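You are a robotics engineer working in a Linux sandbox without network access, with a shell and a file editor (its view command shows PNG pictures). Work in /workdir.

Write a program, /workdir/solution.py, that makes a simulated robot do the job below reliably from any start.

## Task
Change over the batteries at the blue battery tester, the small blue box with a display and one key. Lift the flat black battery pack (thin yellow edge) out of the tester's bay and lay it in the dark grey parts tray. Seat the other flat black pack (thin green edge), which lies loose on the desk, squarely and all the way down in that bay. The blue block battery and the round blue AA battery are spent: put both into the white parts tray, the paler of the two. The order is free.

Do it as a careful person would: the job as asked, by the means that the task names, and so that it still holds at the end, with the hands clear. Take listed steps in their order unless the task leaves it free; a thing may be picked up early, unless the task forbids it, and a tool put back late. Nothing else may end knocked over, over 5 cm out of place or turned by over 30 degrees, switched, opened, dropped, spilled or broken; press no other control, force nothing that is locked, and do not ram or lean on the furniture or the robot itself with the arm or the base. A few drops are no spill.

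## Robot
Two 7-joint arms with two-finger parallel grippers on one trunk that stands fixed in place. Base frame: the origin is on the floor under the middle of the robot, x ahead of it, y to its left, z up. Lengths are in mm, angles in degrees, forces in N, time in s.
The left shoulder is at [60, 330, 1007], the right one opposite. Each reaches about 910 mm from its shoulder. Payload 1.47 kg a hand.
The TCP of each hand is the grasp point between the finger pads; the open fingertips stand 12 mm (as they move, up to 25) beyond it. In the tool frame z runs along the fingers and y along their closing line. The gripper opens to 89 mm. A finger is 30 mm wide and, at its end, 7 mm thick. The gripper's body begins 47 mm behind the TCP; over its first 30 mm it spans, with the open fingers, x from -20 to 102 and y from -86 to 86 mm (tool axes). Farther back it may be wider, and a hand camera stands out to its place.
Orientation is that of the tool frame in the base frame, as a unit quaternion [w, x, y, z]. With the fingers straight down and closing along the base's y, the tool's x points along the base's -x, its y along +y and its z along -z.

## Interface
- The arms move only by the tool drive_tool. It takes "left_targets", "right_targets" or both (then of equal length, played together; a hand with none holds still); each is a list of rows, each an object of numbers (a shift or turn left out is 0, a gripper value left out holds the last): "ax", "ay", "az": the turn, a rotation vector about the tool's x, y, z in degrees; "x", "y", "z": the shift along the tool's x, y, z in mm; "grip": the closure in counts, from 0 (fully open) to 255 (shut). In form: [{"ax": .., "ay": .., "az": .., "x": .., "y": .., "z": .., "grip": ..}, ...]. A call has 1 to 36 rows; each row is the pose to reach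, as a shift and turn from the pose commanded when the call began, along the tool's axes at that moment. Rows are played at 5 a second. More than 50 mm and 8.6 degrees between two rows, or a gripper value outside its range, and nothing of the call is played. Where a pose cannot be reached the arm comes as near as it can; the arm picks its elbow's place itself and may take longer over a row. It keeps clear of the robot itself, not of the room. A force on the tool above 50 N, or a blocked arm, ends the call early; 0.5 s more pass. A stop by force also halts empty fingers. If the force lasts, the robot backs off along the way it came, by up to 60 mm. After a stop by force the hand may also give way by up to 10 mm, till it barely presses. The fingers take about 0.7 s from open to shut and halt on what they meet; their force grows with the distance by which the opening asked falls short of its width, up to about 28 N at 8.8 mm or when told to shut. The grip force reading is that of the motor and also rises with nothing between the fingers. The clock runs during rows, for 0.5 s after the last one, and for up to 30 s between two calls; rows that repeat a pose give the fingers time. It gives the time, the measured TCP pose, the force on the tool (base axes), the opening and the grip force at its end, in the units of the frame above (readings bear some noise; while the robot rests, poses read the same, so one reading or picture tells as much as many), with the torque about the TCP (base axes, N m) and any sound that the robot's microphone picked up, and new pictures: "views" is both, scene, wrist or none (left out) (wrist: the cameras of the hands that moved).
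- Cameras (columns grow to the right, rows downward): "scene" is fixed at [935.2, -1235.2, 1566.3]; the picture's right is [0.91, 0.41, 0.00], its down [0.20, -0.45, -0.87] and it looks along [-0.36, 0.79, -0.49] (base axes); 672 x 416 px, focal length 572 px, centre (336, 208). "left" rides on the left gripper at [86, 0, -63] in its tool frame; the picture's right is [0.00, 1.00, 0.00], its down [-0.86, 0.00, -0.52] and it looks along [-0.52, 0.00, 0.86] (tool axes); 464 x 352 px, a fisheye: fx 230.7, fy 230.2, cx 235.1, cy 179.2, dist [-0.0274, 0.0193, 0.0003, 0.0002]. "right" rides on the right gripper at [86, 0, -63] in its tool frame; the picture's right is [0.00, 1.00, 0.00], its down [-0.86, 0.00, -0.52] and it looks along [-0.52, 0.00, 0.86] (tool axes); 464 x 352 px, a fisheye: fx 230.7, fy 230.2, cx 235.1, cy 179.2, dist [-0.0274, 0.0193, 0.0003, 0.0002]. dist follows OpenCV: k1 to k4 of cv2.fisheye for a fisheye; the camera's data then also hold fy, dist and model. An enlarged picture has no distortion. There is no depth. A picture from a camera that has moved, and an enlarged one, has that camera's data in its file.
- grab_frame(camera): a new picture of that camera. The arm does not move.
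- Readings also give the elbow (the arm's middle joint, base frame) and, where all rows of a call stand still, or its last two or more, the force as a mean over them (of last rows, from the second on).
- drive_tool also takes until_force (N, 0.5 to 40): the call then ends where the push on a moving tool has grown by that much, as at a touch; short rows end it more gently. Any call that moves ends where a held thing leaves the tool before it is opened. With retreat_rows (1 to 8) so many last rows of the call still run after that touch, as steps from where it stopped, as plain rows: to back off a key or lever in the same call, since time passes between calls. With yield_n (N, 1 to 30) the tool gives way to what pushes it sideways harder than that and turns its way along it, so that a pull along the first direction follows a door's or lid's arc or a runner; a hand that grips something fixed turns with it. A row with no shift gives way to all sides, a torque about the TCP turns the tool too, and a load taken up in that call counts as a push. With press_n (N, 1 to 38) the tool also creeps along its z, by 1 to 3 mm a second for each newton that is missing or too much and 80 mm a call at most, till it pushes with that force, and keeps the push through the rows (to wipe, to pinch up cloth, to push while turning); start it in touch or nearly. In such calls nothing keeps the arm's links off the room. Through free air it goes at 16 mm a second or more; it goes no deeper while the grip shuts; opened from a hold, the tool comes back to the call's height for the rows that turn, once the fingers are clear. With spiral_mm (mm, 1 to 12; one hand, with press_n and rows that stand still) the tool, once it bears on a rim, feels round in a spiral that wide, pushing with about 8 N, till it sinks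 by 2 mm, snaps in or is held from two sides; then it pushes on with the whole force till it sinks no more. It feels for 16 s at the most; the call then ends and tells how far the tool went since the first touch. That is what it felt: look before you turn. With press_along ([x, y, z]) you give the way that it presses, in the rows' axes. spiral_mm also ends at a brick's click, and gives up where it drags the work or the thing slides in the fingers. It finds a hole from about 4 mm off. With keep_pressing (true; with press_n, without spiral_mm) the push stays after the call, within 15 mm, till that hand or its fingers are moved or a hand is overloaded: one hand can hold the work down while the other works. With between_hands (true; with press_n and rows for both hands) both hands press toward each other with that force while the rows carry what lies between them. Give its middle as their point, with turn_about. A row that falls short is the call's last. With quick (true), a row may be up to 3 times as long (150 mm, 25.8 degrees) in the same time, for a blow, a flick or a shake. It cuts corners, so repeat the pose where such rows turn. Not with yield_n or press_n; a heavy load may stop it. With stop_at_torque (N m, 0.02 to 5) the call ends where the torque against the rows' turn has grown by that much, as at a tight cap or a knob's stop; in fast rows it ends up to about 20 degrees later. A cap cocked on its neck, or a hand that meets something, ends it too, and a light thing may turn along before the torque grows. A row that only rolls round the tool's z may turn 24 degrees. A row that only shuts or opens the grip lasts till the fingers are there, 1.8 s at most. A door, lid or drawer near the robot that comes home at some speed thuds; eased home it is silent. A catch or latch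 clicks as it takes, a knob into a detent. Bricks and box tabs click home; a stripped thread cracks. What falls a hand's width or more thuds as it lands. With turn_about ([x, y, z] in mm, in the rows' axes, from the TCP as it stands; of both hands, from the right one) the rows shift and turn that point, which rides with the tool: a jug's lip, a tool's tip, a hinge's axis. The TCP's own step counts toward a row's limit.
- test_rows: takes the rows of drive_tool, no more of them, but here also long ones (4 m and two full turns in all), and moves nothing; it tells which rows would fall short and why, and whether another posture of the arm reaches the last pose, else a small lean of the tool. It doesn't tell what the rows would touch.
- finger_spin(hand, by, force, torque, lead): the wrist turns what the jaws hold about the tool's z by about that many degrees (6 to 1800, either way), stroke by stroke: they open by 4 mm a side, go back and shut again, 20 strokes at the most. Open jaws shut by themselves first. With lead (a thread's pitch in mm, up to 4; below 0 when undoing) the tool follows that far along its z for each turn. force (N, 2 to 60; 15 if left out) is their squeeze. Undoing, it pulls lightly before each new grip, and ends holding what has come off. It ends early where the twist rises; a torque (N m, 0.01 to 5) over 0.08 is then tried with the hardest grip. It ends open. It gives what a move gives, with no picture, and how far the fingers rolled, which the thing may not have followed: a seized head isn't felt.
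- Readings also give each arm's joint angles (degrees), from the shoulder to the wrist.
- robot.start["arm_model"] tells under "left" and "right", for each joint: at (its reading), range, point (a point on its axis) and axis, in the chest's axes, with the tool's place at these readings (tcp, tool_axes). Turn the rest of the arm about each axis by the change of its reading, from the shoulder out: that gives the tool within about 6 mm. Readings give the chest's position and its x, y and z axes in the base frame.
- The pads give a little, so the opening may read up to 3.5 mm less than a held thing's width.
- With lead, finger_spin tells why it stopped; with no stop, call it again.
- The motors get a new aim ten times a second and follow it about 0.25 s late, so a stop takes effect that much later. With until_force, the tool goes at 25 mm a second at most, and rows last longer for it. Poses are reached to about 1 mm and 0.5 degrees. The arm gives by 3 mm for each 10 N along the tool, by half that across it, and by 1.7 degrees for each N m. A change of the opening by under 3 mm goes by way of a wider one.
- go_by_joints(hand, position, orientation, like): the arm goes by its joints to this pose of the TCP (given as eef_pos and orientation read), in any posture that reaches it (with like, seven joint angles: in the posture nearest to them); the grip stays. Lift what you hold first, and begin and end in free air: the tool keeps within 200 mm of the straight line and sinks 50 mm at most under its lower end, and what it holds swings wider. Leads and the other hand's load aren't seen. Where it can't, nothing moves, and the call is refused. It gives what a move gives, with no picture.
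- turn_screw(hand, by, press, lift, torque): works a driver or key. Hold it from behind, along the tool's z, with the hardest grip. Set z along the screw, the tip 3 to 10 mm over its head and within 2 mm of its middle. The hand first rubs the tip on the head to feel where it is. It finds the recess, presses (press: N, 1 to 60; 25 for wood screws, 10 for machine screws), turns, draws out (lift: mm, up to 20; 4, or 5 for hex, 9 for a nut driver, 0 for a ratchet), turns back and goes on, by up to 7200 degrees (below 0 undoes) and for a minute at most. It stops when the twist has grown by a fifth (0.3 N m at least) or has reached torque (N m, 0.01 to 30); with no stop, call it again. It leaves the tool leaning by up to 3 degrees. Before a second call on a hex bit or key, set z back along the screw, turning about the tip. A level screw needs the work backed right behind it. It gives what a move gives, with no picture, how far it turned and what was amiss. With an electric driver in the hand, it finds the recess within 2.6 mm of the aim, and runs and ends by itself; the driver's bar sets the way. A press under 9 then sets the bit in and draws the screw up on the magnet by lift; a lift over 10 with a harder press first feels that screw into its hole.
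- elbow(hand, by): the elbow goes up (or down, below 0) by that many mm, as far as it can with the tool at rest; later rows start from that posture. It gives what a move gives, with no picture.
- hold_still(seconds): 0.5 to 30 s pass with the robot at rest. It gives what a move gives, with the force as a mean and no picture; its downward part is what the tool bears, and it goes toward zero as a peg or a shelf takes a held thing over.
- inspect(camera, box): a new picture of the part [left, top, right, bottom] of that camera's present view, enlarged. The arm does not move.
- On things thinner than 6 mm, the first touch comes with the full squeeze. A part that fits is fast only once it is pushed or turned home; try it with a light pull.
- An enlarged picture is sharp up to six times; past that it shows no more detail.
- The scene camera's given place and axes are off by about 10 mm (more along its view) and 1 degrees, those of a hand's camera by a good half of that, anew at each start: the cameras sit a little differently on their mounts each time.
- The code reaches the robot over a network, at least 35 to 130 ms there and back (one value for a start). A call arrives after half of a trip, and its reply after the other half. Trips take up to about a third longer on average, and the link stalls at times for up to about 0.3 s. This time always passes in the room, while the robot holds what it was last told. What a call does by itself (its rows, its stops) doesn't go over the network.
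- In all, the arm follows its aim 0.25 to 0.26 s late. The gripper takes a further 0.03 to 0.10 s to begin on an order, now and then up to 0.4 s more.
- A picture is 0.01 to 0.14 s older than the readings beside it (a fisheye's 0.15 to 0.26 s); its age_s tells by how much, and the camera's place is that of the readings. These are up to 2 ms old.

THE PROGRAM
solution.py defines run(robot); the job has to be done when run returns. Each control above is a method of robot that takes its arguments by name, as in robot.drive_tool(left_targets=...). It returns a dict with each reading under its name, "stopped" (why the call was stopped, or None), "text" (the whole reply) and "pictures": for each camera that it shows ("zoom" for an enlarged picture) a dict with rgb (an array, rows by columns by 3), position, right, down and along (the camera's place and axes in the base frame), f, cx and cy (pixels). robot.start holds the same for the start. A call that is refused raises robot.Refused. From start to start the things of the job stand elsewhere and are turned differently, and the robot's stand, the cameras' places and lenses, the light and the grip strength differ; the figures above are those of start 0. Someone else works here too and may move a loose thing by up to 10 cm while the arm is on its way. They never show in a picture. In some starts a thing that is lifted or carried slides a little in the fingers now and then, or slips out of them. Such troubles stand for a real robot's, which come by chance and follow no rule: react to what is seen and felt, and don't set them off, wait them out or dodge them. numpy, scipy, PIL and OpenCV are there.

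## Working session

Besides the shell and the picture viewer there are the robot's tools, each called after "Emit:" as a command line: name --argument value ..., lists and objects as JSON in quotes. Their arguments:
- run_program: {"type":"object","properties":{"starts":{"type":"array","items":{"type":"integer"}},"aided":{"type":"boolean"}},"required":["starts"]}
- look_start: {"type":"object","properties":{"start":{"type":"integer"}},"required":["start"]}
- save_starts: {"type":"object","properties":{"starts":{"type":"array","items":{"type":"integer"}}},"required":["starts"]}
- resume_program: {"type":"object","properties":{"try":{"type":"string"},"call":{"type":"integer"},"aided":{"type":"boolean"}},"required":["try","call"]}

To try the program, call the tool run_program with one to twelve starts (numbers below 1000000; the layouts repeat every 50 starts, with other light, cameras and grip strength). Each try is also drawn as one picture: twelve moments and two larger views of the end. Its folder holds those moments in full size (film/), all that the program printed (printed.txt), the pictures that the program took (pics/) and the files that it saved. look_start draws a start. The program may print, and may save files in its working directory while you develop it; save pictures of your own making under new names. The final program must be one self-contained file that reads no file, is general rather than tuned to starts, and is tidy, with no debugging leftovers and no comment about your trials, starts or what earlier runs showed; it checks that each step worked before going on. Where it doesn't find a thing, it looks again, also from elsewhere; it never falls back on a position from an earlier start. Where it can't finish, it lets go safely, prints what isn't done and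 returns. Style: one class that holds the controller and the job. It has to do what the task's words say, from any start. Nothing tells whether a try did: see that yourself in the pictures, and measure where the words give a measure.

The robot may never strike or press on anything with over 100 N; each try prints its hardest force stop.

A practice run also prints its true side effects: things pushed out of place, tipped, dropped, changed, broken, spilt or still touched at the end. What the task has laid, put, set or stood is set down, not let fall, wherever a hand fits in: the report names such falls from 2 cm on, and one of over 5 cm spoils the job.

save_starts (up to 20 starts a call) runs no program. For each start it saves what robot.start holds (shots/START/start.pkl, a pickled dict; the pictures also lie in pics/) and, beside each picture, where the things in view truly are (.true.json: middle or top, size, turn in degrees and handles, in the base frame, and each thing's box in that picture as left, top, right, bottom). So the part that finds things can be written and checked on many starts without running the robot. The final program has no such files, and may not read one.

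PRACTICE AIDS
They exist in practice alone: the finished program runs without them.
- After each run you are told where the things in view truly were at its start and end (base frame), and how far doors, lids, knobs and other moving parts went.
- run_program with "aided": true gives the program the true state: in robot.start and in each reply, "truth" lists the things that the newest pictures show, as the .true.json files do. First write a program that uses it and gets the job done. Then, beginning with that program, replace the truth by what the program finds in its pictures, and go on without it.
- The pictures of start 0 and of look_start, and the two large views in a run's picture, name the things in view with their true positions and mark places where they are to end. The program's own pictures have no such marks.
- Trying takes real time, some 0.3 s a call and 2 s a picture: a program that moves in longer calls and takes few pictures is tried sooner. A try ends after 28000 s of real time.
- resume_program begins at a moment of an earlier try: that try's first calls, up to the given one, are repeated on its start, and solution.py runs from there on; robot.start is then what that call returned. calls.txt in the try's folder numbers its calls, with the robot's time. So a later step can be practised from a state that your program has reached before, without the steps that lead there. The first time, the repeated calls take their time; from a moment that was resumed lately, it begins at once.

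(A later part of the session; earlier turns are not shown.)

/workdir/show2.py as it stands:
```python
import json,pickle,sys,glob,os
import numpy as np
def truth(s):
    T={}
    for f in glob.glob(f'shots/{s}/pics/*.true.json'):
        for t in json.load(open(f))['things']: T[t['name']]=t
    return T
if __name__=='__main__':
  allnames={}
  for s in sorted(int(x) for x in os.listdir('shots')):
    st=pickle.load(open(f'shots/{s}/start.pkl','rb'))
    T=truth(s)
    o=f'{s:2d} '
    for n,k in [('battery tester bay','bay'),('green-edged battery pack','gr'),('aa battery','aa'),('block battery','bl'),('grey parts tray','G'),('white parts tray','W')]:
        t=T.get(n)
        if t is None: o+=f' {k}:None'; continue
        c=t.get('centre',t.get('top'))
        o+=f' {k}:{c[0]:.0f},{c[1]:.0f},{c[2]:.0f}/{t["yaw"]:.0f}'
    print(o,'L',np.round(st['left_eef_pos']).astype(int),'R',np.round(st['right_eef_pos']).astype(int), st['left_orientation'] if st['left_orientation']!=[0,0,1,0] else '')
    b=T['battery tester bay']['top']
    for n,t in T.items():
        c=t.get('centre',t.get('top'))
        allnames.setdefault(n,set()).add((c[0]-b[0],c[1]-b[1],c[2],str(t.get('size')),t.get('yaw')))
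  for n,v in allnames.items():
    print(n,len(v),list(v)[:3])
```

```bash
cd /workdir && sed -n 700,1200p solution.py
```

```text
        return (warmth > 0) == (name == "yellow pack")

    def read_print(self, view, name, expected, reach):
        """The exact pose of the tester or a pack, if the view shows its print within reach of where it is expected."""
        pose = self.track(view, PRINT[name], expected)
        poses = [pose] if pose is not None else self.recognise(view, PRINT[name], expected[:3, 3], reach)
        return next((pose for pose in poses if name == "tester" or self.is_pack(view, name, pose)), None)

    # ---------------------------------------------------------------- keeping track of the things

    def taken(self, name, pose):
        """Whether another thing of the same colour is known to lie there."""
        return any(other != name and OUTLINE[other][0] == OUTLINE[name][0]
                   and self.outside(known, SIZE[other], pose[:3, 3]) < 2 for other, known in self.things.items())

    def lies_on(self, other, pose):
        return other in self.things and self.outside(self.things[other], SIZE[other], pose[:3, 3]) < 0

    def locate(self, view, name, reach, exactly=True):
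        """Notes where the thing is if the view shows it within reach of its last place; tells whether it does.

        Printed things are known exactly by their print only, but for a yellow pack that may have fallen on its face.
        """
        expected, printed = self.things[name], PRINT.get(name) in self.prints
        pose = self.read_print(view, name, expected, reach) if printed else None
        if pose is None:
            if printed and exactly and not (name == "yellow pack" and name in self.dropped):
                return False
            fits = self.outlines(view, name, expected[:2, 3], reach)
            pose = next((pose for _, pose in fits if not self.taken(name, pose)), None)
            if pose is None:
                return False
            ends_alike = printed or name not in ("tester", "AA battery")
            if ends_alike and pose[:2, 0] @ expected[:2, 0] < 0:
                pose = pose @ self.pose(turn=(0, 0, 180))
        self.things[name] = self.level(*pose[:3, 3], self.yaw_of(pose)) if self.tilt_of(pose) < 4 else pose
        return True

    def locate_contents(self, view, holder, before):
        """Looks again for the things that lay in a tray or in the tester when it stood at the pose before."""
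        held = [holding[0] for holding in self.holding.values() if holding]
        for name, pose in self.things.items():
            if name in GOAL and name not in held and self.outside(before, SIZE[holder], pose[:3, 3]) < 0:
                self.things[name] = self.things[holder] @ np.linalg.inv(before) @ pose
                self.locate(view, name, 60)

    def examine(self, name, skew=0.0):
        """Looks closely at the thing and its neighbours; returns the last view, or None if it is not there."""
        expected = self.things[name]
        hand = self.go_over(expected[:3, 3], 210, skew)
        view = self.look(hand, expected[:3, 3], 170)
        for other, pose in self.things.items():
            if other != name and self.apart(pose, expected) < 120 and (name in GOAL or not self.lies_on(name, pose)):
                self.locate(view, other, 15)
        if not self.locate(view, name, 15, exactly=False) and not self.locate(view, name, 120, exactly=False):
            return None
        centre = self.things[name][:3, 3]
        if self.apart(self.things[name], expected) > 30:
            hand = self.go_over(centre, 210, skew)
        view = self.look(hand, centre, max(SIZE[name]) / 2 + 28)
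        if not self.locate(view, name, 20):
            return None
        if name not in GOAL:
            self.locate_contents(view, name, expected)
        return view

    def survey(self, names, stations):
        """Looks over the desk from high up; returns the places where each thing may be, the likeliest first."""
        sightings = {name: [] for name in names}
        for x, y in stations:
            view = self.look(self.go_over((x, y, self.desk), 400), (x, y, self.desk), 240)
            for name in names:
                sightings[name] += self.outlines(view, name, (x, y), 240)
        return {name: [pose for _, pose in sorted(fits, key=lambda fit: -fit[0])] for name, fits in sightings.items()}

    def guesses(self, name):
        """Where to look for the thing, and from which side: at its last place, then all over the desk."""
        if name in self.things:
            known = self.things[name]
            yield from ((known, skew) for skew in (0, 50, -50))
        for stations in SURVEYS:
            poses = [pose for pose in self.survey([name], stations)[name] if not self.taken(name, pose)]
            yield from ((pose, 0) for pose in poses[:3])

    def find(self, name):
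        """Looks for the thing till it is seen from close by; returns that view."""
        for guess, skew in self.guesses(name):
            self.things[name] = guess
            view = self.examine(name, skew)
            if view is not None:
                return view
        self.things.pop(name, None)
        raise RuntimeError(f"the {name} is nowhere to be seen")

    def take_stock(self):
        """Finds all things roughly, and learns the prints of the tester and of the pack that sits in its bay."""
        sightings = self.survey([name for name in SIZE if name != "yellow pack"], SURVEYS[0])
        if sightings["tester"]:
            self.things["tester"] = sightings["tester"][0]
        view = self.find("tester")
        tester = self.things["tester"]
        self.things["yellow pack"] = tester @ self.seat_in_tester
        self.learn("panel", view, tester, SIZE["tester"], 0.25, [((BAY_X, 0, 0), (42, 60)), (KEY, KEY_SIZE)])
        self.learn("label", view, self.things["yellow pack"], SIZE["yellow pack"], 0.2)
        for name, poses in sightings.items():
            poses = [pose for pose in poses if not self.taken(name, pose)]
            if poses:
                self.things.setdefault(name, poses[0])

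    def free_spots(self, name):
        """Places near the thing where a fresh picture shows bare desk all round, the nearest first."""
        pose, pitch = self.things[name], 2.0
        middle = self.level(*(pose[:2, 3] + (600, 0)) / 2, self.desk)
        view = self.look(self.go_over(middle[:3, 3], 380), middle[:3, 3], 240)
        rgb, valid = self.flatten(view, middle, 220, pitch)
        redness, blueness, _ = np.moveaxis(self.tints(cv2.blur(rgb, (3, 3))) - self.desk_tint[view["hand"]], -1, 0)
        points = self.apply(middle, self.on_plane(np.argwhere(valid >= 0), valid.shape, pitch)).reshape(rgb.shape)
        bare = (np.abs(redness) < 0.07) & (np.abs(redness + blueness) < 0.06) & (valid > 0)
        bare = cv2.medianBlur((bare | (self.outside(pose, SIZE[name], points) < 10)).astype(np.uint8), 3)
        free = pitch * cv2.distanceTransform(np.pad(bare, 1), cv2.DIST_L2, 5)[1:-1, 1:-1]
        spots = points[::10, ::10][free[::10, ::10] > max(SIZE[name]) / 2 + 22]
        return sorted(spots + (0, 0, SIZE[name][2]), key=lambda spot: np.linalg.norm(spot - pose[:3, 3]))

    # ---------------------------------------------------------------- planning

    def grasps(self, name):
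        """All ways to hold the thing: its middle in the middle of the patch that the pads touch or, once it has been
        dropped and may lie by a wall, near an end of that patch."""
        length, width, _ = SIZE[name]
        depth, grasps = GRIP_DEPTH[name], []
        for lean, turn in itertools.product(range(0, 43, 3), (0, 90, 180, 270)):
            cos, tan = np.cos(np.radians(lean)), np.tan(np.radians(lean)) + 1e-6
            back = -depth / 2 * tan
            front = min(back + 30 / cos, depth / 2 / tan)
            span, spare = length if turn % 180 else width, (front - back) / 2 - 4
            corner = self.apply(self.downward(0, lean), (-15, 0, self.fingertip(span)))
            for end in (0, -1, 1) if name in self.dropped and spare > 3 else (0,):
                shift = end * spare * (1 if turn < 180 else -1) - (back + front) / 2
                tool = self.pose(turn=(0, 0, turn)) @ self.pose((shift, 0, -depth) - corner) @ self.downward(0, lean)
                kind = (name, span, end)
                cost = lean / 10 + (3 if turn % 180 else 0) + 1.5 * abs(end) + 2 * self.failed_grips.count(kind)
                grasps += [{"hand": hand, "tool": tool, "span": span, "kind": kind, "cost": cost} for hand in SIDE]
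        return grasps

    def in_bay(self, pose):
        return "tester" in self.things and self.alike(pose, self.things["tester"] @ self.seat_in_tester, 3, 4)

    def room(self, name, pose, grasp, placing):
        """The least gap between the other things and the opened fingers, and the thing too when placing it."""
        half, tip = (grasp["span"] + PLAY) / 2, self.fingertip(grasp["span"])
        x, side, outer, up = np.meshgrid(np.linspace(-15, 15, 5), (-1, 1), (0, 1), (0, 5, 10, 15, 20))
        points = self.apply(grasp["tool"], np.stack([x, side * (half + outer * (7 + up / 4)), tip - up], -1))
        points = points.reshape(-1, 3)
        if placing:
            base = np.stack(np.meshgrid(np.linspace(-0.5, 0.5, 9), np.linspace(-0.5, 0.5, 9), -1), -1)
            points = np.vstack([points, base.reshape(-1, 3) * SIZE[name]])
        points, gaps = self.apply(pose, points), [99.0]
        for other, place in self.things.items():
            size = SIZE[other]
            if other == name or self.apart(place, pose) > 150:
                continue
            if other == "tester" and self.lies_on(other, pose):
                place, size = place @ self.pose(KEY), KEY_SIZE
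            gap = self.outside(place, size, points[points[:, 2] < place[2, 3] + 1])
            gaps += list(np.maximum(gap, -TRAY_WALL - gap) if "tray" in other else gap)
        return min(gaps)

    def effort(self, name, pose, grasp, placing=False, least_room=1.0):
        """How awkward it is to hold the thing so at this pose; inf where the arm cannot or there is no room.

        In the bay a pack is held by its short sides only, clear of the key and with the panel in the camera's view.
        """
        tool = pose @ grasp["tool"]
        strain = self.strain(grasp["hand"], tool)
        if strain < np.inf:
            strain = max(strain, self.strain(grasp["hand"], self.raised(tool, HOVER)))
        if strain == np.inf or (abs(self.yaw_of(grasp["tool"])) > 45 and self.in_bay(pose)):
            return np.inf
        room = self.room(name, pose, grasp, placing)
        return strain + max(7 - room, 0) / 2 if room > least_room else np.inf

    def usable(self, name, pose, grasps, least_room=1.0):
        """The grasps that can take the thing at this pose, the effort added to their cost."""
        rated = [dict(grasp, cost=grasp["cost"] + self.effort(name, pose, grasp, least_room=least_room))
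                 for grasp in grasps]
        return [grasp for grasp in rated if grasp["cost"] < np.inf]

    def places(self, name):
        """The poses in which the thing may end."""
        goal = self.things[GOAL[name]]
        if GOAL[name] == "tester":
            return [goal @ self.seat_in_tester]
        top = SIZE[name][2] + TRAY_FLOOR - SIZE[GOAL[name]][2]
        return [goal @ self.level(slot, 0, top, yaw + skew)
                for slot in SLOTS[name] for yaw in (90, 270) for skew in (0, -12, 12, -22, 22)]

    def aloft(self, name, pose):
        """The pose of a thing at the height where it is carried."""
        height = CARRY_HEIGHT[name] + (SIZE[name][1] - SIZE[name][2] if self.may_stand_on_edge(name) else 0)
        return self.raised(pose, self.desk + height - self.corners(pose, SIZE[name])[:, 2].min())

    def plan(self, name, start, grasps, places):
        """The easiest grasp and place such that the arm can carry the thing there from the start, or None."""
        options = [(grasp["cost"] + self.effort(name, place, grasp, placing=True) + self.apart(start, place) / 100,
                    grasp, place) for grasp in grasps for place in places]
        options = sorted((option for option in options if option[0] < np.inf), key=lambda option: option[0])
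        for _, grasp, place in options[:40]:
            if self.route(grasp["hand"], *(self.aloft(name, pose) @ grasp["tool"] for pose in (start, place))):
                return grasp, place
        return None

    def detour(self, name, first):
        """One of these grasps and a free place on the desk from which a second one can take the thing to its goal."""
        start, places = self.things[name], self.places(name)
        second = [grasp for grasp in self.grasps(name)
                  if any(self.effort(name, place, grasp, placing=True) < np.inf for place in places)]
        for spot in self.free_spots(name)[:120] if first and second else []:
            stops = [self.level(*spot, yaw) for yaw in range(0, 360, 20)]
            stops = [stop for stop in stops if any(self.effort(name, stop, grasp) < 0.7 for grasp in second[::2])]
            plan = self.plan(name, start, first, stops)
            if plan and self.plan(name, plan[1], self.usable(name, plan[1], second), places):
                return plan
        raise RuntimeError("no grip takes it to its place")

    # ---------------------------------------------------------------- handling

    def held(self, hand):
        """The pose of what the hand holds."""
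        return self.tool(hand) @ self.holding[hand][1]

    def grips(self, hand):
        return -5 < self.opening(hand) - self.holding[hand][2] < 3

    def check_grip(self, hand):
        if not self.grips(hand):
            raise RuntimeError("it is not between the fingers")

    def finger_depth(self, hand, pose, opening):
        """How far the fingertips, at this opening, reach below the top of a thing at this pose."""
        corners = [(x, y * (opening / 2 + 7), self.fingertip(opening)) for x in (-15, 15) for y in (-1, 1)]
        return -self.apply(np.linalg.inv(pose) @ self.tool(hand), corners)[:, 2].min()

    def approach(self, name, grasp):
        """Brings the hand over the thing and looks again, since it may have been moved meanwhile."""
        hand, expected = grasp["hand"], self.things[name]
        hover = self.raised(expected @ grasp["tool"], HOVER)
        self.reach_out(hand, self.within_reach(hand, self.raised(hover, self.desk + FREE_HEIGHT - hover[2, 3])))
        self.move(hand, hover)
        view = self.look(hand, expected[:3, 3], 55)
        found, seen = self.locate(view, name, 15), self.things[name]
        across = hover[:3, 1] @ (seen - expected)[:3, 3]
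        turned = self.wrap(2 * (self.yaw_of(seen) - self.yaw_of(expected))) / 2
        unmoved = found and self.apart(seen, expected) < 16 and abs(across) < 5 and abs(turned) < 10
        if name not in PRINT or not unmoved:
            self.things[name] = expected                # an outline is measured better from straight above
        if not unmoved and name not in self.dropped:    # what leans on a rim looks different from here
            raise RuntimeError("it is no longer where it was")

    def pick(self, name, grasp):
        """Lowers the opened fingers round the thing, no deeper than they feel room, and grips it."""
        hand, span, pose, depth = grasp["hand"], grasp["span"], self.things[name], GRIP_DEPTH[name]
        self.move(hand, self.raised(pose @ grasp["tool"], HOVER - 10), span + PLAY)
        if self.lower(hand, depth + 1 - self.finger_depth(hand, pose, span + PLAY)):
            depth = min(depth, self.finger_depth(hand, pose, span + PLAY) + 0.6)
        may_lean = name in self.dropped and name not in PRINT
        if depth < 0.45 * GRIP_DEPTH[name] and not may_lean:
            self.failed_grips.append(grasp["kind"])
            raise RuntimeError("the fingers met something beside it")
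        self.move(hand, self.raised(pose @ grasp["tool"], GRIP_DEPTH[name] - depth))
        self.set_fingers(hand, 0)
        if name not in PRINT and self.opening(hand) > SIZE[name][2] - 4:
            span = min(span, self.opening(hand))    # it may lie on another side than it seems to
        self.holding[hand] = (name, np.linalg.inv(self.tool(hand)) @ pose, span)
        if not self.grips(hand):
            self.failed_grips.append(grasp["kind"])
            raise RuntimeError("the fingers have missed it")

    def carry(self, hand, place):
        """Lifts the held thing and takes it, low over the desk, to above this place."""
        name, in_hand, _ = self.holding[hand]
        lifted, end = (self.aloft(name, pose) @ np.linalg.inv(in_hand) for pose in (self.held(hand), place))
        self.move(hand, lifted, stride=5.0)
        route = self.route(hand, lifted, end) or self.route(hand, lifted, end, slack=6.0)
        if route is None:
            raise RuntimeError("the arm has no way there")
        self.travel(hand, route)
        self.check_grip(hand)

    def let_go(self, hand):
        """Opens the fingers a little, notes where the thing should be, and lifts them clear of it."""
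        name, _, span = self.holding[hand]
        pose = self.held(hand)
        if not self.grips(hand):
            self.dropped.add(name)
            pose[2, 3] = self.desk + SIZE[name][2]
        self.things[name], self.holding[hand] = self.level(*pose[:3, 3], self.yaw_of(pose)), None
        self.set_fingers(hand, max(span, self.opening(hand)) + PLAY)
        self.drive(hand, self.line(self.aim[hand], self.raised(self.aim[hand], 20), 5))

    def lay(self, hand, place):
        """Lowers the held thing till it rests at the height of this place, and lets go."""
        self.lower(hand, self.held(hand)[2, 3] - place[2, 3] + 4)
        self.check_grip(hand)
        if self.held(hand)[2, 3] - place[2, 3] > 8:
            raise RuntimeError("something is in the way below it")
        self.let_go(hand)

    def lay_in_tray(self, hand, place):
        """Looks again for the tray, follows it if it has been moved, and lays the held thing into it."""
        name, in_hand, span = self.holding[hand]
        tray, grasp = GOAL[name], {"hand": hand, "tool": np.linalg.inv(in_hand), "span": span, "cost": 0}
        for _ in range(3):
            expected = self.things[tray]
            if self.locate(self.look(hand, expected[:3, 3], 100), tray, 12) \
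                    and self.alike(self.things[tray], expected, 8, 6):
                self.things[tray] = expected
                return self.lay(hand, place)
            view = self.look(hand, expected[:3, 3], 220)
            if not self.locate(view, tray, 120):
                raise RuntimeError(f"the {tray} is no longer where it was")
            self.locate_contents(view, tray, expected)
            plan = self.plan(name, self.held(hand), [grasp], self.places(name))
            if plan is None:
                break
            place = plan[1]
            self.carry(hand, place)
        raise RuntimeError(f"the {tray} has been moved")

    def see_held_pack(self, hand):
        """The held pack's pose and its seat, from one picture, so that the camera's errors cancel."""
        name, _, span = self.holding[hand]
        self.check_grip(hand)
        view = dict(self.look(hand, self.apply(self.things["tester"], (BAY_X, 0, 0)), 60), holding=None)
        pack = self.read_print(view, name, self.held(hand), 20)
        if pack is None:
            raise RuntimeError("it is not to be seen in the hand")
        self.holding[hand] = (name, np.linalg.inv(view["tool"]) @ pack, span)
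        if not self.locate(view, "tester", 30):
            raise RuntimeError("the tester is not to be seen")
        return pack, self.things["tester"] @ self.seat_in_tester

    def seat(self, hand):
        """Steers the held pack over the bay by sight, lowers it in, lets go and presses it home."""
        pack, seat = self.see_held_pack(hand)
        for tries in range(8):
            above = self.raised(seat, BAY_DEPTH + 3) @ np.linalg.inv(self.holding[hand][1])
            higher = self.raised(above, 4)
            self.travel(hand, self.line(self.aim[hand], higher, 5) + [above])
            pack, seat = self.see_held_pack(hand)
            if not self.fits_bay(pack, seat, 0.6 + 0.1 * tries):
                continue
            self.lower(hand, pack[2, 3] - seat[2, 3] + 1.5)
            pack, seat = self.see_held_pack(hand)
            fingers_down = self.finger_depth(hand, seat, self.opening(hand)) > self.seat_in_tester[2, 3] - 1.3
            if self.fits_bay(pack, seat, 1.5) and (fingers_down or pack[2, 3] - seat[2, 3] < BAY_DEPTH - 2):
                self.let_go(hand)
                self.set_fingers(hand, 0)
                self.lower(hand, 4 - self.finger_depth(hand, seat, 0), force=4.0)
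                return
            self.move(hand, self.raised(self.aim[hand], 8), stride=3.0)
        raise RuntimeError("it does not go into the bay")

    def fits_bay(self, pack, seat, tolerance):
        """Whether the pack is level and none of its corners is farther than this beside its place in the bay."""
        size = SIZE["green pack"]
        miss = self.corners(np.linalg.inv(seat) @ pack, size) - self.corners(np.eye(4), size)
        return np.abs(miss[:4, :2]).max() < tolerance and self.tilt_of(pack) < 3

    def recover(self):
        """After a failed step: sets a held thing down where it came from, or else where it is."""
        for hand in SIDE:
            if self.holding[hand]:
                name = self.holding[hand][0]
                try:
                    self.check_grip(hand)
                    self.carry(hand, self.things[name])
                except self.troubles:
                    pass
                if self.grips(hand):
                    drop = self.held(hand)[2, 3] - SIZE[name][2] - self.desk + 4
                    self.lower(hand, drop, slowly=drop)
                self.let_go(hand)

    # ---------------------------------------------------------------- the job

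    def is_home(self, name):
        """Finds the thing and its goal, and tells whether it lies in it as it should."""
        goal = GOAL[name]
        self.find(goal)
        view = self.find(name)
        if goal == "tester":
            if self.apart(self.things[name], self.things[goal]) > 40:
                return False
            pack, tester = (self.read_print(view, part, self.things[part], 10) for part in (name, goal))
            return pack is not None and tester is not None and self.alike(pack, tester @ self.seat_in_tester, 1.6, 2.5)
        _, length, width, middle, _, _ = OUTLINE[name]
        corners = self.corners(self.things[name] @ self.pose((middle, 0, 0)), (length, width, 0))
        return self.outside(self.things[goal], SIZE[goal], corners).max() < 2 - TRAY_WALL

    def transfer(self, name):
        """Takes the thing to its goal or, where no single grip does that, to a place from which one does."""
        start, grasps = self.things[name], self.grasps(name)
        grasps = self.usable(name, start, grasps) or self.usable(name, start, grasps, least_room=-8.0)
        direct = self.plan(name, start, grasps, self.places(name))
        grasp, place = direct or self.detour(name, grasps)
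        hand = grasp["hand"]
        self.approach(name, grasp)
        self.pick(name, grasp)
        self.carry(hand, place)
        if not direct:
            self.lay(hand, place)
        elif GOAL[name] == "tester":
            self.seat(hand)
        else:
            self.lay_in_tray(hand, place)

    def bring_home(self, name):
        """Works on one thing till it is seen in its place; returns how many tries that took, or None if it is not."""
        for tries in range(7):
            try:
                if self.is_home(name):
                    return tries
                if name == "green pack" and self.lies_on("tester", self.things.get("yellow pack", np.eye(4))):
                    return None
                if tries < 6:
                    self.transfer(name)
            except self.troubles as trouble:
                print(f"{name}: {trouble}")
                self.recover()
                if name not in self.things or GOAL[name] not in self.things:
                    return None
        return None

    def run(self):
        """Goes through the things till one round finds them all in place."""
        undone = list(GOAL)
        try:
            for hand in ("right", "left"):
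                self.calibrate(hand)
            self.take_stock()
            for _ in range(3):
                tries = {name: self.bring_home(name) for name in GOAL}
                undone = [name for name in GOAL if tries[name] is None]
                if all(count == 0 for count in tries.values()):
                    break
        except self.troubles as trouble:
            print(f"Giving up: {trouble}")
        for hand in SIDE:
            try:
                self.recover()
                self.park(hand)
            except self.troubles as trouble:
                print(f"The {hand} hand is not parked: {trouble}")
        for name in undone:
            print(f"Not done: the {name} is not seen in the {GOAL[name]}.")
        if not undone:
            print("Done: all four batteries are seen in their places.")


def run(robot):
    BatteryChange(robot).run()
```

```bash
cd /workdir && cat t13.py | head -60; cat mk.sh; grep -n "troubles = " part_*.py; grep -n "second\[::2\]" part_*.py
```

```text
from off import *
from show2 import truth
from multiprocessing import Pool
def one(seed):
    rng=np.random.default_rng(seed); n=seed%50
    j=BatteryChange(Fake(n)); T=truth(n)
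    for name in SIZE: j.things[name]=true_pose(j,T,name)
    bx,by=j.things['tester'][0,3]+12,j.things['tester'][1,3]
    clutter=[(j.level(bx+34,by+332,788),(121,147,38)),(j.level(bx,by+151,760,-134),(114,10,10)),(j.level(bx-17,by-220,756),(42,64,6)),(j.level(bx-34,by-324,767,-82),(138,14,17))]
    def free(name):
        pose=j.things[name]
        pts=[np.array([x,y,750+SIZE[name][2]]) for x in np.arange(bx-280,bx-90,20) for y in np.arange(-400,400,20)]
        pts=[p for p in pts if all(j.outside(q,SIZE[o],p)>48 for o,q in j.things.items() if o!=name) and np.abs(p[:2]-(pose[:2,3]+(600,0))/2).max()<170]
        return sorted(pts,key=lambda s:np.linalg.norm(s-pose[:3,3]))
    j.free_spots=free
    mv=['block battery','AA battery','green pack','white tray','grey tray'][(seed//50)%5]
    for _ in range(200):
        a,d=rng.uniform(0,2*np.pi),rng.uniform(50,100); p=j.things[mv].copy(); p[:2,3]+=d*np.cos(a),d*np.sin(a)
        c=j.corners(p,SIZE[mv]); c=np.vstack([c,(c[:,None]+c[None]).reshape(-1,3)/2])
        if c[:,0].min()>bx-325 and all(j.outside(q,s,c).min()>12 for q,s in clutter+[(q,SIZE[o]) for o,q in j.things.items() if o!=mv]): j.things[mv]=p; break
    out=[]; t=time.time()
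    for name in GOAL:
        for k in range(4):
            start=j.things[name]; G=j.grasps(name); U=j.usable(name,start,G) or j.usable(name,start,G,-8)
            p=j.plan(name,start,U,j.places(name)); d=p is None
            if d:
                try: p=j.detour(name,U)
                except RuntimeError: out.append(f'{n} moved {mv} {j.things[mv][:2,3]} yaw {j.yaw_of(j.things[mv]):.0f}: {name} FAIL usable {len(U)} bay {bx,by}'); break
            j.things[name]=p[1]
            if not d: break
    return out,time.time()-t
if __name__=='__main__':
    R=Pool(os.cpu_count()).map(one,range(int(sys.argv[1])))
    for o,t in R:
        for x in o: print(x)
    print(len(R),'max time',max(t for _,t in R))
cat part_base.py part_vision.py part_find.py part_job.py $1 > solution.py
part_base.py:68:        self.troubles = (RuntimeError, robot.Refused)
part_job.py:212:            stops = [stop for stop in stops if any(self.effort(name, stop, grasp) < 0.7 for grasp in second[::2])]
```

```bash
cd /workdir && sed -i 's/for grasp in second\[::2\])\]/for grasp in second)]/' part_job.py && sed -i 's/self.troubles = (RuntimeError, robot.Refused)/self.troubles = (RuntimeError, robot.Refused, np.linalg.LinAlgError, cv2.error)/' part_base.py && sh mk.sh && time python3 t13.py 250 && awk 'length>120' solution.py | wc -l && python3 -m pyflakes solution.py 2>&1 | head; grep -n "open(\|pickle\|truth" solution.py
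```

```text
250 max time 2.3915205001831055
0
python3.13: No module named pyflakes
real	1m25.518s
user	2m46.517s
sys	0m0.182s
```

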